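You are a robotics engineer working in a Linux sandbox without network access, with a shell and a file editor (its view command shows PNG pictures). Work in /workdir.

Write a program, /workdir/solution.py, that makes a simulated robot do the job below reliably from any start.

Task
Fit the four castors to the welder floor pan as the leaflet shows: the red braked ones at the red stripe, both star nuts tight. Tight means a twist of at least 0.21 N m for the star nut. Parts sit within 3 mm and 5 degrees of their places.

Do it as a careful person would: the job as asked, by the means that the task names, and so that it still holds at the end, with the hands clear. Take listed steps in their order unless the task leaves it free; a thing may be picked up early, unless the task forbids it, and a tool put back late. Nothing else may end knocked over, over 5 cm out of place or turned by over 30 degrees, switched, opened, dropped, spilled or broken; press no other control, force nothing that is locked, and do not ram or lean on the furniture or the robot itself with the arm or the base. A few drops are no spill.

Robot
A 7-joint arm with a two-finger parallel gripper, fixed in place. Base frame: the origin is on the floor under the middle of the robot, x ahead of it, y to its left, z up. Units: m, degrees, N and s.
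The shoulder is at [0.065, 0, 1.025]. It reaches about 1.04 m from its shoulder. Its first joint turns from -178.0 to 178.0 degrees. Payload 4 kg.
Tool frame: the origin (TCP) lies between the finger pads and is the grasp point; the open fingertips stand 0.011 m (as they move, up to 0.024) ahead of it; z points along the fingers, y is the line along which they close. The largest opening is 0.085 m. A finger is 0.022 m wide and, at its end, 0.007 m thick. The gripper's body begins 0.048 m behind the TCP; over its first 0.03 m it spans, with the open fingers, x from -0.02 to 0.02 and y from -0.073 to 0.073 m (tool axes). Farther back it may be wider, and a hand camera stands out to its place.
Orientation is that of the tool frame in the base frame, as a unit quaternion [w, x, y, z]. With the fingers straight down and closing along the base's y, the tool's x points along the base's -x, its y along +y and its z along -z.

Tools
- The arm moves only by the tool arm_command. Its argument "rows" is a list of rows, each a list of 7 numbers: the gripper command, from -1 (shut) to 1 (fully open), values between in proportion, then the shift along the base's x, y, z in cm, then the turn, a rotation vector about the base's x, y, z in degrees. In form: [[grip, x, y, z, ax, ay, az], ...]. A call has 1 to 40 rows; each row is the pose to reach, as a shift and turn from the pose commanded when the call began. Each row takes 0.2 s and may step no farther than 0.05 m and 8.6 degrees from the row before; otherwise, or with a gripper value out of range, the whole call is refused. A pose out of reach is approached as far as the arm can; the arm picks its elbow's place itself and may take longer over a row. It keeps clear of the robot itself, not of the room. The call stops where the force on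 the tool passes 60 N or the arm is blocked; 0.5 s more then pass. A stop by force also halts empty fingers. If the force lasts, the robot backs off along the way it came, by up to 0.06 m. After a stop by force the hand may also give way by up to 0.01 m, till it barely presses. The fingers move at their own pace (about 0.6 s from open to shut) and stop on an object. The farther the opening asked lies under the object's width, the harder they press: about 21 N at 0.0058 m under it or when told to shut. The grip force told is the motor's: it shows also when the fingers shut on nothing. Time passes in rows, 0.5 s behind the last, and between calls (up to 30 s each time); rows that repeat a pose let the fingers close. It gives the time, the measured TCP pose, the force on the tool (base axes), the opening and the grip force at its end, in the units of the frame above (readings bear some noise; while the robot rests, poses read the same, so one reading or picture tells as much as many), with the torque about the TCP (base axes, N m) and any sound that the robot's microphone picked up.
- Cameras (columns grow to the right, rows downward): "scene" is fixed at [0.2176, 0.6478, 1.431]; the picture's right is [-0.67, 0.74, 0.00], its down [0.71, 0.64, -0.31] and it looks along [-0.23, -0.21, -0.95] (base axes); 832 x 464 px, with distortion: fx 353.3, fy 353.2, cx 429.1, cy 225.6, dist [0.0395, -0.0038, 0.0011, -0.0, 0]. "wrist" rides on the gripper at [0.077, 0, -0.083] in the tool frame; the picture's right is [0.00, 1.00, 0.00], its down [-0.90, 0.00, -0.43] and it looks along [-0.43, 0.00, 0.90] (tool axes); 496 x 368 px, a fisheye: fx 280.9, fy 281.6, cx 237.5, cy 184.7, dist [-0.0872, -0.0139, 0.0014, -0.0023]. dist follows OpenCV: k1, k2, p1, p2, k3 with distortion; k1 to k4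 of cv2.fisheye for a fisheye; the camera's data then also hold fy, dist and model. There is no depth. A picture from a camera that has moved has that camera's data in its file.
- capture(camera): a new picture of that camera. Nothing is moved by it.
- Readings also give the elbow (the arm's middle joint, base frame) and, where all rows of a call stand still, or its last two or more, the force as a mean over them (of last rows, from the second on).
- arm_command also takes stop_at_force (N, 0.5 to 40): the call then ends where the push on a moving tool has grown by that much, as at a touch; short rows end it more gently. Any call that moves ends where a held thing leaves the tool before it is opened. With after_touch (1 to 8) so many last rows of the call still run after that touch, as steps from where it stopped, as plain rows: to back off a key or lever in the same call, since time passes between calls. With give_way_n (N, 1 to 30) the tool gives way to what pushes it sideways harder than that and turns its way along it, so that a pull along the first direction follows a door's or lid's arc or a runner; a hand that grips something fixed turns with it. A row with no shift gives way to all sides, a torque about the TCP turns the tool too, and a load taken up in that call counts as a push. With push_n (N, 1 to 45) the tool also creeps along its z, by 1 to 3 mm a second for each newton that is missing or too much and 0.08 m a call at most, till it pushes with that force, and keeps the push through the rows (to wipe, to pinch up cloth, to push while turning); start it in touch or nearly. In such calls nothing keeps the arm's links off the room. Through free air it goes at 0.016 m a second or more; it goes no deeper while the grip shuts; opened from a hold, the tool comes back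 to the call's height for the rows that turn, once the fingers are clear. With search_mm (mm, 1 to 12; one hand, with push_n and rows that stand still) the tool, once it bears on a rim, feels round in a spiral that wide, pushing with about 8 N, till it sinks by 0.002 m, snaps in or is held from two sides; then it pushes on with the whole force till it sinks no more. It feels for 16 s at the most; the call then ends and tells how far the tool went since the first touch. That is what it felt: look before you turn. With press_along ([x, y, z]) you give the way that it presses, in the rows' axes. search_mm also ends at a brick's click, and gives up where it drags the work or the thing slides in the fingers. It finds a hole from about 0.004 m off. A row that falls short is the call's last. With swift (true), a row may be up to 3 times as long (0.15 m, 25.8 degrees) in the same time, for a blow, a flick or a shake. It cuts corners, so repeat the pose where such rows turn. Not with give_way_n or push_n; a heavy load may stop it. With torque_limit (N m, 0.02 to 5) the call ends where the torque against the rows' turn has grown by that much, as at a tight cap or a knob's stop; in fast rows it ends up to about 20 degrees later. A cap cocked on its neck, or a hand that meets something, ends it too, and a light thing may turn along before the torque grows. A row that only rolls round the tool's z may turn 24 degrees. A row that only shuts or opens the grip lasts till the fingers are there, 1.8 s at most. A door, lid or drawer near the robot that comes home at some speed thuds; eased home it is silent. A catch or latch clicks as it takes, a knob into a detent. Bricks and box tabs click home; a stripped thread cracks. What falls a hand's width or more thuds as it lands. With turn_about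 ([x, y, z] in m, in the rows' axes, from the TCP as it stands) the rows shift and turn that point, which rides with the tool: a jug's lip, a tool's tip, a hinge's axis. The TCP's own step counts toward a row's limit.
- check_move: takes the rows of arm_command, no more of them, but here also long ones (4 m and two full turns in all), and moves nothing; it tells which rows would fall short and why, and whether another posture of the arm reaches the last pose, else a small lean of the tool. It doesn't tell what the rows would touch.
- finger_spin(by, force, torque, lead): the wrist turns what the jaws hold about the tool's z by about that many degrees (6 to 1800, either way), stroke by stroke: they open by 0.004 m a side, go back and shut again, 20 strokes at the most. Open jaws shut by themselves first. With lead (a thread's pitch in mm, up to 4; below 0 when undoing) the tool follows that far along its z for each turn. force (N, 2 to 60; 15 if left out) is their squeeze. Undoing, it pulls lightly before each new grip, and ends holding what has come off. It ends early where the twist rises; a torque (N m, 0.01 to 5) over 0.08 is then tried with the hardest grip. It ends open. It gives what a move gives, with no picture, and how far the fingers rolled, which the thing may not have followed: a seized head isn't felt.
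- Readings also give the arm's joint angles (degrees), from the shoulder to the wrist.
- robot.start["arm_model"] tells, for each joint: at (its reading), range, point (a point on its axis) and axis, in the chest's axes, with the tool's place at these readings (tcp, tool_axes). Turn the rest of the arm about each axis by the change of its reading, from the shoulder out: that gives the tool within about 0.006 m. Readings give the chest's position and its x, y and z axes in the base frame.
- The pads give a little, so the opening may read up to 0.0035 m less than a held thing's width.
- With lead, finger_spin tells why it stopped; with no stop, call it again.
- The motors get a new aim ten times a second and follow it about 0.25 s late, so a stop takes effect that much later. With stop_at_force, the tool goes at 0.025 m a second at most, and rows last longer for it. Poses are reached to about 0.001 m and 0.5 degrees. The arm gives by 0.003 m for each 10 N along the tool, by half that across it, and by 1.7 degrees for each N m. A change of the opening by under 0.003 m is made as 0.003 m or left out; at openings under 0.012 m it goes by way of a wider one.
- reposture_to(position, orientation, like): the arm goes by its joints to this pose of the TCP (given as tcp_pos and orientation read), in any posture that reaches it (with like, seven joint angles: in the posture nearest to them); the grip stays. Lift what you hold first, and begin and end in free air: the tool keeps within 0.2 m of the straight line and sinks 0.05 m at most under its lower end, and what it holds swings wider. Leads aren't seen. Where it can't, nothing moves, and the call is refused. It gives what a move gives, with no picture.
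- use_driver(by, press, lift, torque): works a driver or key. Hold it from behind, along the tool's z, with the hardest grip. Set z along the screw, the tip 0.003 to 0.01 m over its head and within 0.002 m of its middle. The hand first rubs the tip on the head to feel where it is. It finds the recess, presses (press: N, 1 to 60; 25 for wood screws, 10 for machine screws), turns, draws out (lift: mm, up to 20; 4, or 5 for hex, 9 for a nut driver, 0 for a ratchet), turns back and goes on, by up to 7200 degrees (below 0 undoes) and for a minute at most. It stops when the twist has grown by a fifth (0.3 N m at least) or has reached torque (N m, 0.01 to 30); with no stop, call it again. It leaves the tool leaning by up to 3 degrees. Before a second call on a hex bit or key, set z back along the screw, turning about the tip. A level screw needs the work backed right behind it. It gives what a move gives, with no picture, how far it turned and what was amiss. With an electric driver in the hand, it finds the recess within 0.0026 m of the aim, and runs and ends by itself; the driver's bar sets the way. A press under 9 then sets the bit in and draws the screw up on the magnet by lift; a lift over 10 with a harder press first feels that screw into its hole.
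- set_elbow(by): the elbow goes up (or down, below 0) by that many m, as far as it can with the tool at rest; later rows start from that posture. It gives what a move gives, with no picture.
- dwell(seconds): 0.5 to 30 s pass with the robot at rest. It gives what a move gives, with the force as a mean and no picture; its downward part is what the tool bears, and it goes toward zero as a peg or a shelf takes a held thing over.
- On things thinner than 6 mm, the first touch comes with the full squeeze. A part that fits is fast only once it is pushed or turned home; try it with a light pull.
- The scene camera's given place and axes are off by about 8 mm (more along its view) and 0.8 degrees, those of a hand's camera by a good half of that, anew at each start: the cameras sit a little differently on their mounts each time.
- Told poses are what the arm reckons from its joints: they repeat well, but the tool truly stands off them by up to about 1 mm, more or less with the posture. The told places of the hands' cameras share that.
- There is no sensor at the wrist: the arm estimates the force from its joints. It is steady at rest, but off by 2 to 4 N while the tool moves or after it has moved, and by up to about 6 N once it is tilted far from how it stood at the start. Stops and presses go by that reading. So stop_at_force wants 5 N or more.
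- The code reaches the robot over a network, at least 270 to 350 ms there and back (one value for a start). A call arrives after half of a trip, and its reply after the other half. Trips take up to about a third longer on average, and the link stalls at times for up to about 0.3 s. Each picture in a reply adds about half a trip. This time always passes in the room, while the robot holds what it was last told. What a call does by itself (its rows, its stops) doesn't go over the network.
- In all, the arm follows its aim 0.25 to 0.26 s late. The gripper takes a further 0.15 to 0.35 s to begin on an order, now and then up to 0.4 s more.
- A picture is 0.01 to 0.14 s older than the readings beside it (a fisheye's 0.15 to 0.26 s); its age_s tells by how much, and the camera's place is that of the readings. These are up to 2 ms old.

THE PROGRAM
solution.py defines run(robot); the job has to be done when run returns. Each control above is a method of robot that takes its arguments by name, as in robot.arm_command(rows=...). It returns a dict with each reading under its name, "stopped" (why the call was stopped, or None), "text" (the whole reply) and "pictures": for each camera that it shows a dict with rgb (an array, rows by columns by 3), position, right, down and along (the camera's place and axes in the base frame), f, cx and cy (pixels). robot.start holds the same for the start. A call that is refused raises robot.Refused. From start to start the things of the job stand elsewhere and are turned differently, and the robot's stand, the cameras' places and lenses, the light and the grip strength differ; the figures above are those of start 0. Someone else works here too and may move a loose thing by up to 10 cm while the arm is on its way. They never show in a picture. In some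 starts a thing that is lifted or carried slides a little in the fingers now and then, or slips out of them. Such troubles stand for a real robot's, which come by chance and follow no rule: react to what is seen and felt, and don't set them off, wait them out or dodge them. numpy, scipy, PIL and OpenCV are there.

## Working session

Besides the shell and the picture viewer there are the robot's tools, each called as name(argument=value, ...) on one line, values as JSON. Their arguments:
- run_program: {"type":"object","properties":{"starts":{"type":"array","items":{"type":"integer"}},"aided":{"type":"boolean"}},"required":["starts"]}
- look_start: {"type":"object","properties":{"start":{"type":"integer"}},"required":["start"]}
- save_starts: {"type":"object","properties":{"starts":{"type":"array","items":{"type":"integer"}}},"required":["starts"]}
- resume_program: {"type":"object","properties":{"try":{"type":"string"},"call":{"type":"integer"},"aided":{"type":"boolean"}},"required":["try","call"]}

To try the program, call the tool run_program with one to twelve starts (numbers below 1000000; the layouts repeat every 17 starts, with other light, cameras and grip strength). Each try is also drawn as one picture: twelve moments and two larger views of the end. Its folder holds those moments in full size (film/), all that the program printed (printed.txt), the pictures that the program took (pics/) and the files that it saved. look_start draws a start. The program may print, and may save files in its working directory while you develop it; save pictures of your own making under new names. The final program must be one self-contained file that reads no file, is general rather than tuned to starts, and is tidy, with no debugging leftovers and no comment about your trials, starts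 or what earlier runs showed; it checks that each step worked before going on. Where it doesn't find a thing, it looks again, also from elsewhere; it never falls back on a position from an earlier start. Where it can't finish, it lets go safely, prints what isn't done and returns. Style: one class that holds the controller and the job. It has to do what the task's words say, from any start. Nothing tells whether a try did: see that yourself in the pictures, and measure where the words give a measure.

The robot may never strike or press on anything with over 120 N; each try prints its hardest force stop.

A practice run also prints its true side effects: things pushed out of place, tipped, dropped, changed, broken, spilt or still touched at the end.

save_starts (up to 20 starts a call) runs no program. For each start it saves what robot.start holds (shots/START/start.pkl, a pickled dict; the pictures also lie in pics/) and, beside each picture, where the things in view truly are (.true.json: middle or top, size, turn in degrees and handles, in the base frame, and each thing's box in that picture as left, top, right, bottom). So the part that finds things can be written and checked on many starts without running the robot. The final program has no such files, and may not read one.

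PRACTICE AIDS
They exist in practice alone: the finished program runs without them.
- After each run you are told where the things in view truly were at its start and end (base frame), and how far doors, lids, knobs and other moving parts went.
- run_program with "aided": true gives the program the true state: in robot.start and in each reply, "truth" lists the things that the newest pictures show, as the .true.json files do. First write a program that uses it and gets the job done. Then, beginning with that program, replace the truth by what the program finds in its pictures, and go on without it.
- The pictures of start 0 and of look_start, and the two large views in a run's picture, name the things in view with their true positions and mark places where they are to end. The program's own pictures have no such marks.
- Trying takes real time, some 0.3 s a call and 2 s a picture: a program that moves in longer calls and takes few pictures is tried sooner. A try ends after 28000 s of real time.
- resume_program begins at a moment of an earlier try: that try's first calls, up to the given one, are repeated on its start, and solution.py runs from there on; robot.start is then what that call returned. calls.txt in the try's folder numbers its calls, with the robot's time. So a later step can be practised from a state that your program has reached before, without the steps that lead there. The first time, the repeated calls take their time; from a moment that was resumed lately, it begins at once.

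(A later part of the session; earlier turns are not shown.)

```bash
cd /workdir && ls && cat build.sh && wc -l src/* && cat src/a_head.py
```

```text
base.py
build.sh
lib.py
pics
runs
shots
solution.py
src
start0
tmp
cd /workdir && (cat src/a_head.py src/b_ctrl.py src/c_job.py src/${1:-z_dev}.py) > solution.py && python -c "import solution"
  546 src/a_head.py
  219 src/b_ctrl.py
  373 src/c_job.py
   31 src/z_dev.py
   33 src/z_exp.py
 1202 total
"""Fits four castors to the welder floor pan, in the order of the leaflet.

Braked castors (at the red stripe), plain castors, clamp bars, washers, star nuts.
Things are found by matching solid models to colour maps and measured by fitting their
edges in the wrist camera, whose mount is first calibrated on the pan's markings.
Lengths are in m (shapes of parts in mm), angles in degrees, poses are 4 x 4 matrices.
"""
import itertools
from types import SimpleNamespace

import cv2
import numpy as np
from scipy import ndimage
from scipy.optimize import least_squares
from scipy.spatial.transform import Rotation

MM = 0.001
UP = np.array([0.0, 0.0, 1.0])

SHOULDER = np.array([0.065, 0.0, 1.025])
HAND_LENGTH = 0.3095                    # wrist centre to TCP
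WRIST_RANGE = (0.265, 0.722)            # usable distance of the wrist from the shoulder
CAMERA_IN_TOOL = np.array([0.077, 0.0, -0.083])
CAMERA_AXES = Rotation.from_euler("zy", [90, -25.5], degrees=True).as_matrix().T
FULL_OPENING = 0.085
BENCH_GUESS = 0.73                      # replaced by the measured height
CELL = 0.005                            # of the bench map, which spans the arm's reach
MAP_HALF = 1.1

PAN_TOP, STUD_TOP = 0.020, 0.053        # above the pan's foot
STUD_X, SEAT_Y = 0.090, 0.066           # the stripe is at the pan's -x end
PLATE, BOSS, WASHER, NUT = 0.0025, 0.017, 0.002, 0.013
REST_TOP, REST_SPAN = 0.015, 0.029
PIN = 0.006
PITCH, THREAD = 0.00125, 0.0075         # of the studs; a nut runs down by the thread's length

CASTORS = ("braked castor", "plain castor")
ORDER = CASTORS + ("clamp bar", "washer", "star nut")
WIDTHS = {"clamp bar": 0.026, "washer": 0.024, "star nut": 0.0275}
PLAY = 0.016                            # extra opening with which the fingers pass a part
HOVER = 0.055                           # height over a grasp from which the part is measured
STROKE_STEP = 8
CRUISE = 0.10                           # least height over the bench of all that travels


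# ---------------------------------------------------------------- geometry

def frame(position=(0, 0, 0), yaw=0.0, pitch=0.0, roll=0.0):
    pose = np.eye(4)
    pose[:3, :3] = Rotation.from_euler("ZYX", [yaw, pitch, roll], degrees=True).as_matrix()
    pose[:3, 3] = position
    return pose


def tool_frame(position, heading, lean=0.0):
    """Fingers down, camera behind the heading; lean tips the wrist towards the heading."""
    return frame(position, heading, 180.0 + lean)


def shifted(pose, by):
    return frame(by) @ pose


def place(pose, points):
    return points @ pose[:3, :3].T + pose[:3, 3]


def yaw_of(pose):
    return np.degrees(np.arctan2(-pose[0, 1], pose[1, 1]))


def lean_of(tool):
    return np.degrees(np.arctan2(tool[2, 0], -tool[2, 2]))


def tilt_of(pose):
    return np.degrees(np.arccos(np.clip(pose[2, 2], -1, 1)))


def wrap(angle, period=360.0):
    return (angle + period / 2) % period - period / 2


def direction(angle):
    return np.array([np.cos(np.radians(angle)), np.sin(np.radians(angle)), 0.0])


def azimuth(position):
    return np.degrees(np.arctan2(position[1] - SHOULDER[1], position[0] - SHOULDER[0]))


def radius(position):
    return np.hypot(position[0] - SHOULDER[0], position[1] - SHOULDER[1])


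def apart(one, other):
    return np.linalg.norm(one[:2, 3] - other[:2, 3])


def ramp(value, zero, one):
    return np.clip((value - zero) / (one - zero), 0, 1)


def fingertip(opening):
    """How far the fingertips stand ahead of the TCP."""
    return 0.057 * np.sqrt(1 - (opening / 0.114 - 0.103) ** 2) - 0.0327


# ---------------------------------------------------------------- shapes (given in mm)

def box(xs, ys, zs):
    return np.array(list(itertools.product(xs, ys, zs)), float) * MM


def lattice(xs, ys, zs, step=8):
    return box(*(np.linspace(a, b, int(np.ceil((b - a) / step)) + 1) for a, b in (xs, ys, zs)))


def drum(size, zs, x=0, y=0):
    turn = np.radians(np.arange(0, 360, 18))
    return np.array([(x + size * np.cos(a), y + size * np.sin(a), z) for a in turn for z in zs]) * MM


def axle_drum(size, ys):
    return drum(size, ys, 14, 41)[:, [0, 2, 1]]


def rim(size, zs, x=0, y=0, inward=False, count=32):
    """Edge samples round a circle: x, y, outward normal, lower and upper height."""
    turn = np.arange(count) * 2 * np.pi / count
    sign = -1 if inward else 1
    return np.array([((x + size * np.cos(a)) * MM, (y + size * np.sin(a)) * MM,
                      sign * np.cos(a), sign * np.sin(a), zs[0] * MM, zs[1] * MM) for a in turn])


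def border(xs, ys, zs, step, corner):
    """Edge samples along a rectangle, without its corners."""
    def along(a, b):
        count = max(1, int((b - a - 2 * corner) / step))
        return a + corner + (np.arange(count) + 0.5) * (b - a - 2 * corner) / count
    rows = [(x, y, 0, n) for y, n in zip(ys, (-1, 1)) for x in along(*xs)]
    rows += [(x, y, n, 0) for x, n in zip(xs, (-1, 1)) for y in along(*ys)]
    return np.array([(x * MM, y * MM, nx, ny, zs[0] * MM, zs[1] * MM) for x, y, nx, ny in rows])


def castor_model(body, tyre, pedal):
    """x runs along the trail, from the middle of the plate's underside."""
    corners = list(itertools.product((-20, 20), repeat=2))
    plate = np.vstack([drum(5, (0, PLATE / MM), x, y) for x, y in corners])
    pieces = [(body, plate), (body, drum(18, (3, 11)))]
    pieces += [(body, box((20, 48), (-9.5, 9.5), (10, 13)))] * pedal
    legs = [np.vstack([box((-12, 14), ys, (11,)), axle_drum(7, ys)]) for ys in ((-14, -11), (11, 14))]
    pieces += [("any", leg) for leg in legs]
    pieces += [(tyre, np.vstack([axle_drum(23.5, (-10, 10)), axle_drum(25, (-4, 4))]))]
    for side, leg in zip((-1, 1), legs):
        pieces += [("any", axle_drum(15, (10 * side,)), (0, side, 0)), ("any", leg, (0, side, 0))]
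    edges = [border((-25, 25), (-25, 25), (0, PLATE / MM), 1.2, 5)]
    edges += [rim(3, (0, PLATE / MM), x, y, inward=True, count=14) for x, y in corners]
    edges += [rim(5, (0, PLATE / MM), x, y, count=24)[[k + 2, k + 3, k + 4]]
              for (x, y), k in zip(corners, (12, 6, 18, 0))]
    return SimpleNamespace(pieces=pieces, edges=np.vstack(edges), key=tyre, middle=0.035, key_z=0.048,
                           blob=0.018, period=360, height=0.066, screens=slice(1, None))


def all_models():
    stripe, slot_x = ((-57.95, -34.92), (-95.07, 95.07)), (-9.2, 46.48)
    slots = [(slot_x, (13.34 * k - 0.94, 13.34 * k + 3.62)) for k in range(-4, 5)]
    top = (PAN_TOP / MM,) * 2
    pan = SimpleNamespace(
        pieces=[("grey", box((-130, 130), (-100, 100), (0, top[0]))), ("red", box(*stripe, top))]
        + [("any", box(slot_x, (-55, 58), top))]
        + [("any", drum(4, (top[0], STUD_TOP / MM), x)) for x in (-STUD_X / MM, STUD_X / MM)],
        edges=np.vstack([border((-130, 130), (-100, 100), (0, top[0]), 6, 3), border(*stripe, top, 4, 2)]
                        + [border(*slot, top, 7, 2) for slot in slots]),
        key="red", middle=PAN_TOP, key_z=PAN_TOP, blob=0.02, period=360, height=PAN_TOP, screens=slice(3, 5))
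    bar = SimpleNamespace(
        pieces=[("yellow", box((-45.5, 45.5), (-11, 11), (0, 4))), ("yellow", drum(13, (0, 17))),
                ("dark", drum(3.6, (17,)))],
        edges=np.vstack([border((-45.5, 45.5), (-11, 11), (0, 4), 1.5, 1), rim(4.3, (17, 17), inward=True),
                         rim(13, (17, 17))]),
        key="yellow", middle=0.006, key_z=0.008, blob=0.022, period=180, height=BOSS, screens=slice(1, 2))
    rest = SimpleNamespace(
        pieces=[("wood", box((-50, 50), (-22, 22), (0, 5)))]
        + [("wood", box((x - 6, x + 6), (-22, 22), (5, 15))) for x in (-29, 29)]
        + [("any", drum(13, (16,), x)) for x in (-29, 29)],
        edges=border((-50, 50), (-22, 22), (0, 5), 2, 1),
        key="wood", middle=0.006, key_z=0.006, blob=0.03, period=180, height=REST_TOP, screens=slice(0))
    washer = SimpleNamespace(
        pieces=[("grey", drum(12, (0, 2))), ("open", drum(3.8, (1,)))],
        edges=np.vstack([rim(12, (0, 2), count=64), rim(4.4, (0, 2), inward=True, count=24)]),
        key="grey", middle=0.001, key_z=0.002, blob=0.018, period=0, height=WASHER, screens=slice(0))
    nut = SimpleNamespace(
        pieces=[("dark", drum(13.4, (0, 13))), ("brass", drum(6.3, (13,))), ("any", drum(4.6, (13,)))],
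        edges=np.vstack([rim(6.5, (13, 13), count=40), rim(4.2, (13, 13), inward=True, count=24)]),
        key="dark", middle=0.010, key_z=0.009, blob=0.022, period=0, height=NUT, screens=slice(0))
    return {"pan": pan, "braked castor": castor_model("grey", "red", True),
            "plain castor": castor_model("dark", "dark", False), "clamp bar": bar,
            "washer rest": rest, "washer": washer, "star nut": nut}


MODELS = all_models()


def hand_boxes(opening):
    """The hand as boxes (x, y and z ranges in the tool frame, mm), the finger pads first."""
    half, tip = opening / MM / 2, fingertip(opening) / MM
    boxes = []
    for side in (-1, 1):
        boxes.insert(0, ((-11, 11), sorted((side * half, side * (half + 8))), (tip - 38, tip)))
        boxes.append(((-11, 11), sorted((side * half, side * (half + 15))), (tip - 40, tip - 18)))
        boxes.append(((-19, 19), sorted((side * half, side * (half + 33))), (-75, tip - 36)))
    return boxes + [((-20, 20), (-45, 45), (-78, -48))]


def hand_points(opening):
    upper = [((-58, 40), (-40, 40), (-115, -75)), ((62, 98), (-22, 22), (-105, -75)),
             ((-45, 80), (-45, 45), (-160, -125)), ((-45, 45), (-45, 45), (-310, -200))]
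    return np.vstack([lattice(*b) for b in hand_boxes(opening)] + [lattice(*b, step=22) for b in upper])


# ---------------------------------------------------------------- pictures

def project(view, points):
    """Pixel places of points in the base frame."""
    seen = (points - view.position) @ view.axes.T
    x, y, z = seen[..., 0], seen[..., 1], seen[..., 2]
    k = view.dist
    if view.fisheye:
        r = np.hypot(x, y) + 1e-12
        angle = np.minimum(np.arctan2(r, z), 1.3)
        scale = angle * np.polyval([k[3], k[2], k[1], k[0], 1], angle ** 2) / r
        x, y = x * scale, y * scale
    else:
        x, y = np.clip(x / np.maximum(z, 1e-3), -2.2, 2.2), np.clip(y / np.maximum(z, 1e-3), -2.2, 2.2)
        r2 = x * x + y * y
        scale = np.polyval([k[4], k[1], k[0], 1], r2)
        x, y = (x * scale + 2 * k[2] * x * y + k[3] * (r2 + 2 * x * x),
                y * scale + k[2] * (r2 + 2 * y * y) + 2 * k[3] * x * y)
    return np.stack([view.focal[0] * x + view.centre[0], view.focal[1] * y + view.centre[1]], -1)


def sample(image, pixels, how=cv2.INTER_LINEAR):
    pixels = pixels.astype(np.float32)
    return cv2.remap(image, pixels[..., 0], pixels[..., 1], how)


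def remount(view, mount):
    """Sets the camera's place from its told place and the error of its mount."""
    view.position = view.told_position + mount[:3] @ view.told_axes
    view.axes = Rotation.from_rotvec(mount[3:]).as_matrix() @ view.told_axes


def clear_pixels(view):
    """1 where the picture shows the room, 0 at the hand and outside the lens."""
    clear = np.ones(view.rgb.shape[:2], np.uint8)
    if view.fisheye:
        rows, columns = np.indices(clear.shape)
        clear[np.hypot(columns - view.centre[0], rows - view.centre[1]) > 0.88 * view.focal[0]] = 0
        for ranges in hand_boxes(view.opening):
            pixels = project(view, place(view.tool, lattice(*ranges)))
            cv2.fillConvexPoly(clear, cv2.convexHull(np.rint(pixels).astype(np.int32)), 0)
    return cv2.erode(clear, np.ones((5, 5), np.uint8), borderValue=0).astype(np.float32)


def bench_colour(rgb):
    """Log colour of the green bench, or None if too little of it shows."""
    r, g, b = np.moveaxis(np.log(cv2.blur(rgb, (3, 3)) + 4.0), -1, 0)
    green = (2 * g - r - b > 0.28) & (g - r > 0.15) & (g - b > -0.05) & (g > 3.7)
    return np.array([np.median(c[green]) for c in (r, g, b)]) if green.mean() > 0.02 else None


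def colour_maps(rgb, bench):
    """How well each pixel fits each colour, 0 to 1, with the bench as the reference."""
    logs = np.log(cv2.GaussianBlur(rgb.astype(np.float32), (0, 0), 0.6) + 4) - np.float32(bench + [0.31, 0, 0.13])
    r, g, b = np.moveaxis(logs, -1, 0)
    green = ramp(g - r, 0.12, 0.2) * ramp(g - b, -0.03, 0.04) * ramp(g - b, 0.5, 0.35) * ramp(g, -1.0, -0.7)
    light = logs.max(-1) - cv2.blur(green * g, (61, 61)) / (cv2.blur(green, (61, 61)) + 0.02)
    dark = ramp(light, -0.3, -0.6) * (1 - green)
    red = ramp(r - g, 0.35, 0.65) * ramp(g - b, 0.7, 0.45)
    yellow = ramp(g - b, 0.45, 0.7) * ramp(r - g, 0.6, 0.4)
    grey = (1 - green) * ramp(light, -0.75, -0.45) * ramp(r - b, 0.25, 0.12)
    wood = ramp(r - b, 0.15, 0.27) * ramp(g - b, 0.6, 0.42) * ramp(r - g, 0.45, 0.3) * ramp(g - b, 0.05, 0.13)
    brass = ramp(r - b, 0.1, 0.35) * ramp(r - g, 0.6, 0.4) * ramp(light, -0.9, -0.6)
    return {"green": green, "dark": dark * (1 - red), "red": red, "yellow": yellow, "grey": grey, "wood": wood,
            "brass": brass, "open": (1 - grey) * ramp(light, -1.2, -0.8)}


def level_grid(middle, z, cells, step):
    """Points of a level square; the first index runs along y, the second along x."""
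    x, y = np.meshgrid(*[np.arange(-cells, cells + 1) * step] * 2)
    return np.stack([middle[0] + x, middle[1] + y, np.full_like(x, z)], -1)


def sharpness(view, points):
    """The weight of a view at these points: pixels per area of a level surface."""
    rays = view.position - points
    return view.focal[0] ** 2 * np.maximum(rays[..., 2], 0) / np.linalg.norm(rays, axis=-1) ** 3


def draw(view, model, pose, z, cells, step):
    """The model's pieces as the view would show them on a level grid round the pose."""
    canvas = np.zeros((2 * cells + 1,) * 2, np.uint8)
    for number, (_, points, *facing) in enumerate(model.pieces, 1):
        if facing and (pose[:3, :3] @ facing[0]) @ (view.position - pose[:3, 3]) < 0.015:
            continue
        rays = place(pose, points) - view.position
        flat = view.position[:2] + rays[:, :2] * ((z - view.position[2]) / rays[:, 2:]) - pose[:2, 3]
        outline = cv2.convexHull(np.rint((flat / step + cells) * 16).astype(np.int32))
        cv2.fillConvexPoly(canvas, outline, number, shift=4)
    return canvas


def match(views, model, poses, span, step):
    """The best of the poses, each shifted by up to span, and how well it fits (up to 1)."""
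    names = [piece[0] for piece in model.pieces]
    colours = sorted(set(names) - {"any"})
    slots = np.array([-1] + [colours.index(n) if n != "any" else -1 for n in names])
    middle, slack = poses[0][:3, 3], int(round(span / step))
    z = middle[2] + model.middle
    extent = max(np.hypot(*piece[1][:, :2].T).max() for piece in model.pieces)
    cells = int((1.1 * extent + 0.8 * model.height) / step) + 4
    grid = level_grid(middle, z, cells + slack, step)
    halo = np.ones((2 * max(2, int(0.003 / step)) + 1,) * 2, np.uint8)
    layers = []
    for view in views:
        pixels = project(view, grid)
        clear = sample(view.clear, pixels)
        maps = [sample(view.maps[c], pixels) for c in colours]
        own = np.max([m for c, m in zip(colours, maps) if c == names[0] or c == model.key], 0)
        signed = np.dstack([(2 * m - 1) * clear for m in maps + [1 - own]])
        layers.append((view, signed, clear, sharpness(view, middle)))
    best = (-1.0, poses[0])
    for pose in poses:
        total, seen = 0.0, 0.0
        for view, signed, clear, weight in layers:
            canvas = draw(view, model, pose, z, cells, step)
            parts = [slots[canvas] == k for k in range(len(colours))]
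            parts.append((cv2.dilate(canvas, halo) > 0) & (canvas == 0))
            shares = np.array([p.sum() for p in parts]) + 1.0
            template = np.dstack(parts).astype(np.float32) / np.float32(np.sqrt(shares) * np.sqrt(shares).sum())
            total = total + weight * cv2.matchTemplate(signed, template, cv2.TM_CCORR)
            seen = seen + weight * cv2.matchTemplate(clear, template.sum(-1), cv2.TM_CCORR)
        scores = total / np.maximum(seen, 0.5 * max(layer[3] for layer in layers))
        row, column = np.unravel_index(np.argmax(scores), scores.shape)
        if scores[row, column] > best[0]:
            best = (float(scores[row, column]), shifted(pose, [(column - slack) * step, (row - slack) * step, 0]))
    return best


def turns_of(pose, angles):
    return [frame(pose[:3, 3], angle) @ shifted(pose, -pose[:3, 3]) for angle in angles]


def best_views(views, point, count):
    """The views that show the point best."""
    patch = level_grid(point, point[2], 2, 0.012)
    worth = [sample(v.clear, project(v, patch)).mean() ** 3 * sharpness(v, point) for v in views]
    order = np.argsort(worth)[::-1][:count]
    return [views[k] for k in order if worth[k] > 0.15 * max(worth)]


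def recognise(views, model, pose, span):
    """Matches a model of unknown turn near a place: coarsely, then finely."""
    step = model.blob / 9 if model.period else 0.001
    if model is MODELS["pan"]:
        step = 0.005
    _, pose = match(views, model, turns_of(pose, np.arange(0, model.period or 1, 10)), span, step)
    return match(views, model, turns_of(pose, np.arange(-8, 9, 2) if model.period else [0]), 3 * step, step / 2)


def edge_points(view, model, pose):
    """The model's edge samples as the view shows them, in the model's frame.

    Of a wall that faces the camera, the upper or the lower edge may show: both are listed, as twins."""
    x, y, nx, ny, low, high = model.edges.T
    eye = place(np.linalg.inv(pose), view.position)
    low = np.where(nx * (eye[0] - x) + ny * (eye[1] - y) > 0, low, high)
    upper, lower, walls = np.c_[x, y, high], np.c_[x, y, low], np.flatnonzero(low < high)
    numbers = np.r_[np.arange(len(x)), walls]
    return np.vstack([upper, lower[walls]]), np.vstack([lower, upper[walls]]), numbers


def find_edges(view, model, pose, span):
    """For each edge sample, the nearest strong colour step across it, within span pixels."""
    points, twins, numbers = edge_points(view, model, pose)
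    normals = np.c_[model.edges[numbers, 2:4], 0 * numbers]
    pixels = project(view, place(pose, points))
    along = project(view, place(pose, points + 1e-4 * np.cross(UP, normals))) - pixels
    along /= np.linalg.norm(along, axis=1, keepdims=True)
    across = np.c_[-along[:, 1], along[:, 0]]
    offsets = np.arange(-span - 1.25, span + 1.3, 0.25)
    line = pixels[:, None] + across[:, None] * offsets[None, :, None]
    profile = sum(sample(view.tones, line + k * along[:, None], cv2.INTER_CUBIC) for k in (-0.8, 0, 0.8)) / 3
    steps = np.linalg.norm(profile[:, 6:] - profile[:, :-6], axis=-1)
    offsets = offsets[3:-3]
    peak = np.argmax((steps * np.exp(-0.5 * (offsets / (1.2 * span)) ** 2))[:, 2:-2], 1) + 2
    before, at, after = (steps[np.arange(len(peak)), peak + k] for k in (-2, 0, 2))
    bend = np.minimum(before - 2 * at + after, -1e-6)
    offset = offsets[peak] + 0.5 * np.clip(0.5 * (before - after) / bend, -1, 1)
    shown = sample(view.clear, line).min(1) > 0.5
    for screen in solids(model, pose)[model.screens]:
        higher = screen[:, 2].max() - pose[2, 3] > points[:, 2] + 0.002
        for probe in (points + 0.0012 * normals, points + 0.0002 * normals):
            shown &= ~higher | (sample(cover(view, [screen]), project(view, place(pose, probe))[None])[0] < 0.5)
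    good = shown & (at > 0.06) & (at >= before) & (at >= after)
    return SimpleNamespace(view=view, points=np.stack([points[good], twins[good]]), across=across[good],
                           pixels=(pixels + across * offset[:, None])[good], weights=ramp(at[good], 0.0, 0.25),
                           numbers=numbers[good], shown=len(set(numbers[shown])))


def edge_errors(found, pose):
    own, twin = ((project(found.view, place(pose, found.points)) - found.pixels) * found.across).sum(-1)
    return np.where(np.abs(own) < np.abs(twin), own, twin) * found.weights


def cover(view, pieces):
    """1 where the view shows any of the given point sets' hulls."""
    canvas = np.zeros(view.rgb.shape[:2], np.uint8)
    for points in pieces:
        cv2.fillConvexPoly(canvas, cv2.convexHull(np.rint(project(view, points)).astype(np.int32)), 1)
    return canvas.astype(np.float32)


def solids(model, pose):
    return [place(pose, piece[1]) for piece in model.pieces]


def without(view, pieces):
    """The view with these solids blanked out."""
    blank = cv2.dilate(cover(view, pieces), np.ones((5, 5), np.uint8))
    return SimpleNamespace(**{**vars(view), "clear": view.clear * (1 - blank)})


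def nudged(pose, change):
    """The pose moved (m) and turned (radians) in its own axes."""
    step = frame(change[:3])
    step[:3, :3] = Rotation.from_rotvec(change[3:]).as_matrix()
    return pose @ step


def fit(views, model, pose, spread, spans=(4, 2.5, 1.5, 1.2)):
    """Fits a model's edges; spread is the doubt about x, y, z (mm) and the three turns (degrees).

    Gives the pose, the share of the edge samples in view that agree with it, and their number."""
    spread = np.r_[np.multiply(spread[:3], MM), np.radians(spread[3:])]
    change = np.zeros(6)
    for span in spans:
        now = nudged(pose, change * spread)
        found = [find_edges(view, model, now, span) for view in views]

        def errors(values):
            tried = nudged(pose, values * spread)
            pixels = np.concatenate([edge_errors(f, tried) for f in found]) / (0.3 * span)
            return np.r_[0.5 * np.sign(pixels) * np.sqrt(np.log1p(pixels ** 2)), values]
        change = least_squares(errors, change, diff_step=None, x_scale=1.0, max_nfev=25).x
    pose = nudged(pose, change * spread)
    agreeing = sum(len(set(f.numbers[np.abs(edge_errors(f, pose)) < 0.7 * f.weights])) for f in found)
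    return pose, agreeing / max(1, sum(f.shown for f in found)), agreeing


def make_view(picture, opening, mount, bench):
    """A picture with its camera's data, its colour maps and the tool pose that goes with it."""
    u, _, v = np.linalg.svd(np.array([picture["right"], picture["down"], picture["along"]], float))
    view = SimpleNamespace(
        rgb=picture["rgb"], tool=frame(picture["position"]), opening=opening, told_axes=u @ v,
        told_position=np.array(picture["position"], float), fisheye=picture.get("model") == "fisheye",
        focal=(picture["f"], picture.get("fy", picture["f"])), centre=(picture["cx"], picture["cy"]),
        dist=np.array(picture.get("dist", np.zeros(5)), float))
    view.tool[:3, :3] = view.told_axes.T @ CAMERA_AXES
    view.tool = view.tool @ frame(-CAMERA_IN_TOOL)
    remount(view, mount)
    view.clear = clear_pixels(view)
    view.maps = colour_maps(view.rgb, bench)
    r, g, b = np.moveaxis(np.sqrt((view.rgb + 4.0) / np.exp(bench)), -1, 0)
    view.tones = np.dstack([(r + g + b) / 3, 1.3 * (r - g), 1.3 * (b - g)]).astype(np.float32)
    return view


def bench_grid(z):
    return level_grid(SHOULDER, z, round(MAP_HALF / CELL), CELL)


def cells_of(points):
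    """Columns and rows of points in the bench map."""
    return np.rint((points[..., :2] - SHOULDER[:2] + MAP_HALF) / CELL).clip(0, 2 * MAP_HALF / CELL).astype(np.int32)


def at_cells(chart, points):
    cells = cells_of(points)
    return chart[cells[..., 1], cells[..., 0]]


def grown(chart, by):
    size = 2 * round(by / CELL) + 1
    return cv2.dilate(chart, cv2.getStructuringElement(cv2.MORPH_ELLIPSE, (size, size)))


def relief(pieces):
    """A bench map of the heights of the solids' tops; 0 where there is none."""
    chart = np.zeros((2 * round(MAP_HALF / CELL) + 1,) * 2, np.float32)
    for points in sorted((p for p in pieces if np.ptp(p[:, 2]) > 1e-6), key=lambda p: p[:, 2].max()):
        cv2.fillConvexPoly(chart, cv2.convexHull(cells_of(points)), float(points[:, 2].max()))
    return chart


def bench_plan(views, z):
    """Maps of the bench's top, of what lies past its ends and of its bare parts, and the way across it."""
    grid = bench_grid(z)
    green, yellow = (np.max([sample(v.maps[c] * v.clear, project(v, grid)) for v in views], 0) > 0.6
                     for c in ("green", "yellow"))
    solid = ndimage.binary_opening(green, iterations=2)
    labels = ndimage.label(ndimage.binary_dilation(solid, iterations=4))[0] * solid
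    spots = grid[labels == np.argmax(np.bincount(labels[solid]))] - SHOULDER

    def near_edge(angle):
        counts, depths = np.histogram(spots @ direction(angle), np.arange(0.05, 0.6, 0.002))
        steps = ndimage.gaussian_filter1d(counts.astype(float), 2.5, order=1)
        return steps.max(), depths[steps.argmax()], angle
    _, depth, angle = max(map(near_edge, np.arange(0.25, 360, 0.5)))
    across, along = direction(angle), direction(angle + 90)
    lengthwise, (first, last) = (grid - SHOULDER) @ along, np.percentile(spots @ along, [0.5, 99.5])
    ends = (lengthwise < first - 0.005) | (lengthwise > last + 0.005)
    top = ~ends & ((grid - SHOULDER) @ across > depth - 0.005)
    bare = ndimage.binary_opening(ndimage.binary_closing(solid | yellow), iterations=2)
    return top, ends, bare, across


def mosaic(views, colour, z):
    """A colour's map over the whole bench at height z, each view weighted by its sharpness."""
    grid = bench_grid(z)
    total, seen = 0.0, 1e-6
    for view in views:
        pixels = project(view, grid)
        weight = sample(view.clear, pixels) * sharpness(view, grid) ** 2
        total, seen = total + weight * sample(view.maps[colour], pixels), seen + weight
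    return grid, (total / seen).astype(np.float32)


def candidates(views, model, z, where, count):
    """Places where the model's key colour is densest."""
    grid, share = mosaic(views, model.key, z + model.key_z)
    size = model.blob / CELL
    dense = cv2.GaussianBlur(share, (0, 0), 0.4 * size) - 0.8 * cv2.GaussianBlur(share, (0, 0), 2.0 * size)
    peaks = (dense == ndimage.maximum_filter(dense, 7)) & (dense > 0.15) & where
    order = np.argsort(dense[peaks])[::-1][:count]
    return [frame([x, y, z]) for x, y, _ in grid[peaks][order]]
```

```bash
cd /workdir && cat src/b_ctrl.py && cat src/z_dev.py
```

```text
# ---------------------------------------------------------------- the arm's reach

def wrist_of(tool):
    return tool[:3, 3] - HAND_LENGTH * tool[:3, 2]


def stretch(tool):
    return np.linalg.norm(wrist_of(tool) - SHOULDER)


def twist_of(tool):
    """About the last joint's angle: 0 with the camera on the far side of the hand."""
    return wrap(yaw_of(tool) - azimuth(wrist_of(tool)) + 180)


def drawn_in(tool, limit=0.69):
    """The pose, moved along the line from the shoulder until it is well within reach."""
    outward = direction(azimuth(tool[:3, 3]))
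    for _ in range(80):
        if stretch(tool) > limit:
            tool = shifted(tool, -0.005 * outward)
        elif stretch(tool) < WRIST_RANGE[0] + 0.03:
            tool = shifted(tool, 0.005 * outward)
    return tool


def aimed(point, distance, twist, lean):
    """A tool pose from which the wrist camera looks at the point."""
    tool = tool_frame(point, azimuth(point) + twist - 180, lean)
    return drawn_in(tool @ frame(-distance * CAMERA_AXES[2] - CAMERA_IN_TOOL))


def swung(tool, position):
    """The pose taken to another place with the twist of the wrist unchanged."""
    return tool_frame(position, yaw_of(tool) + azimuth(position) - azimuth(tool[:3, 3]), lean_of(tool))


def at_height(pose, z):
    return shifted(pose, (z - pose[2, 3]) * UP)


def grips(name, underneath):
    """Ways to hold a part that has this much room under it, the least leaning first.

    The hand leans only about the line of closing, so that the pads stay flat on the part.
    A castor is held by its fork; held by its tread it swings, which will do for fetching it."""
    for lean in sorted(range(-45, 46, 5), key=abs):
        for heading in range(0, 360, 90 if name in CASTORS else 15):
            square = heading % 180 == 0
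            if name in CASTORS:
                width, steady, cost = (0.030, True, 0) if square else (0.0497, False, 2)
                tool = tool_frame((0.008, 0, 0.0375) if square else (0.014, 0, 0.0445), heading, lean)
                tool = tool @ frame((0, 0, -0.0045))
            else:
                width, steady, cost = WIDTHS[name], True, 0.7 * (name == "clamp bar" and not square)
                lowest = {"clamp bar": 0.002 if square else 0.0055, "star nut": 0.002,
                          "washer": max(-0.006, 0.0004 - underneath)}[name]
                aside = 0.005 * np.clip(lean / 20, -1, 1)
                tool = tool_frame((0, 0, lowest + (0.011 - abs(aside)) * np.sin(np.radians(abs(lean)))), heading, lean)
                tool = tool @ frame((aside, 0, -fingertip(width)))
            yield SimpleNamespace(tool=tool, width=width, steady=steady, cost=cost + (lean / 25) ** 2 + abs(lean) / 25)


def seats(name):
    """Where the two parts of a kind belong, in the pan's frame."""
    if name in CASTORS:
        x = -STUD_X if name == "braked castor" else STUD_X
        return [frame((x, side * SEAT_Y, PAN_TOP), side * 90) for side in (-1, 1)]
    z = PAN_TOP + PLATE + {"clamp bar": 0, "washer": BOSS, "star nut": BOSS + WASHER}[name]
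    return [frame((side * STUD_X, 0, z), 90) for side in (-1, 1)]


def alike(name, pose):
    """Poses in which the part looks the same."""
    return turns_of(pose, np.arange(0, 360, MODELS[name].period or 15))


class Setback(Exception):
    """A step did not work and may be tried again."""


class CastorFitter:
    def __init__(self, robot):
        self.robot = robot
        self.mount = np.zeros(6)                # error of the wrist camera's mount
        self.skew = np.zeros(3)                 # from the tool's told place to that which the camera's implies
        self.bench = BENCH_GUESS
        self.tints = {}
        self.views = []
        self.pan = None
        self.loose, self.fitted, self.decoys = [], [], []
        self.held = None
        self.top = self.bare = self.strange = None
        self.note(robot.start)
        self.width = self.opening

    # ------------------------------------------------------------ moving

    def note(self, reply):
        self.reply = reply
        w, x, y, z = reply["orientation"]
        self.tool = frame(reply["tcp_pos"] + self.skew)
        self.tool[:3, :3] = Rotation.from_quat([x, y, z, w]).as_matrix()
        self.opening = reply["opening"]
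        self.force = np.array(reply["ft_force"])

    def rows(self, poses):
        grip = float(np.clip(2 * self.width / FULL_OPENING - 1, -1, 1))
        turns = [Rotation.from_matrix(p[:3, :3] @ self.tool[:3, :3].T).as_rotvec(degrees=True) for p in poses]
        return [[grip, *map(float, 100 * (p[:3, 3] - self.tool[:3, 3])), *map(float, t)]
                for p, t in zip(poses, turns)]

    def send(self, poses, **options):
        self.note(self.robot.arm_command(rows=self.rows(poses), **options))

    def turn_to(self, target):
        """The turn about the vertical that takes the hand to the target within the wrist's range."""
        joint = self.reply["joint angles"][6]
        now = joint + wrap(twist_of(self.tool) - joint)
        change = twist_of(target) - now
        if abs(wrap(change)) < 30:
            change = wrap(change)
        return change + wrap(azimuth(wrist_of(target)) - azimuth(wrist_of(self.tool)))

    def line(self, target, turn, pace):
        start, lean = self.tool[:3, 3], lean_of(self.tool)
        shift, tip = target[:3, 3] - start, lean_of(target) - lean
        count = int(np.ceil(max(np.linalg.norm(shift) / pace, np.hypot(turn, tip) / 7.5, 1)))
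        return [tool_frame(start + shift * k, yaw_of(self.tool) + turn * k, lean + tip * k)
                for k in np.arange(1, count + 1) / count]

    def move(self, target, pace=0.04, rest=0, **options):
        """A straight move; pace is the step per row, rest the number of still rows at its end."""
        while True:
            turn = self.turn_to(target)
            poses = self.line(target, turn, pace)
            poses += [target] * rest
            count = min(40, 12 if abs(turn) > 110 else 40)
            self.send(poses[:count], **options)
            aim = poses[:count][-1]
            if self.reply["stopped"] or np.linalg.norm(aim[:3, 3] - self.tool[:3, 3]) > 0.008:
                return False
            if abs(wrap(yaw_of(aim) - yaw_of(self.tool))) > 4:
                return False
            if count >= len(poses):
                return True
            self.raise_elbow()

    def raise_elbow(self):
        """Long turns swing the elbow sideways, towards the wall; this brings it back up."""
        side = direction(azimuth(wrist_of(self.tool)) + 90)
        if abs((np.array(self.reply["elbow"]) - SHOULDER) @ side) > 0.08:
            self.note(self.robot.set_elbow(by=0.3))

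    def settle(self, target, tolerance=0.00025):
        for _ in range(3):
            if np.linalg.norm(target[:3, 3] - self.tool[:3, 3]) < tolerance:
                break
            self.move(target, rest=1)

    def jaws(self, width):
        self.width = width
        self.send([self.tool])

    # ------------------------------------------------------------ looking

    def view_of(self, camera, picture):
        tint = bench_colour(picture["rgb"])
        if tint is not None or camera not in self.tints:
            self.tints[camera] = tint if tint is not None else np.log([80.0, 115.0, 100.0])
        mount = self.mount if camera == "wrist" else np.zeros(6)
        return make_view(picture, self.opening, mount, self.tints[camera])

    def look(self):
        reply = self.robot.capture(camera="wrist")
        view = self.view_of("wrist", reply["pictures"]["wrist"])
        self.skew = view.tool[:3, 3] - reply.get("tcp_pos", self.reply["tcp_pos"])
        self.tool = view.tool
        return view

    def look_from(self, tool):
        self.move(tool, rest=1)
        self.raise_elbow()
        return self.look()

    def spot_pan(self, views):
        distance = np.linalg.norm(bench_grid(0)[..., :2] - SHOULDER[:2], axis=-1)
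        for guess in candidates(views, MODELS["pan"], self.bench, (distance > 0.25) & (distance < 0.95), 10):
            score, pose = recognise(best_views(views, guess[:3, 3], 2), MODELS["pan"], guess, 0.12)
            if score > 0.72:
                return pose
        return None

    def calibrate(self, views):
        """Finds the wrist camera's mounting error and the pan's pose from several views of the pan."""
        model, found = MODELS["pan"], []
        for view in views:
            score, pose = recognise([view], model, self.pan, 0.035)
            pose, share, _ = fit([view], model, pose, (5, 5, 8, 1, 1, 2), spans=(4, 3, 2, 1.5))
            if score > 0.6 and share > 0.6:
                found.append(find_edges(view, model, pose, 1.5))
        if len(found) < 3:
            raise Setback("the pan was not seen well enough to calibrate the camera")

        def errors(values):
            pose = frame(values[6:9], np.degrees(values[9]))
            for f in found:
                remount(f.view, values[:6])
            return np.concatenate([edge_errors(f, pose) for f in found] + [values[:6] / 0.01])
        values = np.r_[self.mount, self.pan[:3, 3], np.radians(yaw_of(self.pan))]
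        for scale in (5.0, 0.5):
            values = least_squares(errors, values, loss="soft_l1", f_scale=scale, x_scale=1e-3).x
        self.mount, self.pan, self.bench = values[:6], frame(values[6:9], np.degrees(values[9])), values[8]
        for view in views:
            remount(view, self.mount)
            view.clear = clear_pixels(view)



class Dev(CastorFitter):
    count = 0

    def log(self, what, view, name, pose, score, share, count, was):
        import pickle
        d = np.linalg.inv(was) @ pose
        d_world = (pose[:3, 3] - was[:3, 3]) / MM
        Dev.count += 1
        print(f"  {Dev.count} t{self.reply['time_s']:.0f} {what} {name[:6]} sc {score:.3f} sh {share:.2f} n {count} d {d_world.round(1)} {yaw_of(d):.1f}")
        pickle.dump(dict(what=what, name=name, pose=pose, was=was, mount=self.mount, pan=self.pan,
                         view={k: v for k, v in vars(view).items() if k not in ("maps", "tones", "clear")}),
                    open(f"v{Dev.count:03d}.pkl", "wb"))

    def take_stock(self, views):
        import pickle
        pickle.dump(dict(mount=self.mount, pan=self.pan, views=[{k: v for k, v in vars(w).items()
                    if k not in ("maps", "tones", "clear")} for w in views]), open("survey.pkl", "wb"))
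        super().take_stock(views)
        print("stock", [(p.name[:6], round(getattr(p, "score", 0), 2)) for p in self.loose])


def run(robot):
    import contextlib, traceback
    with open("log.txt", "w") as out, contextlib.redirect_stdout(out):
        try:
            Dev(robot).work()
        except Exception:
            print("CRASH", traceback.format_exc())
    print("".join(l for l in open("log.txt") if l.startswith(("SETBACK", "CRASH")))[:400])
```

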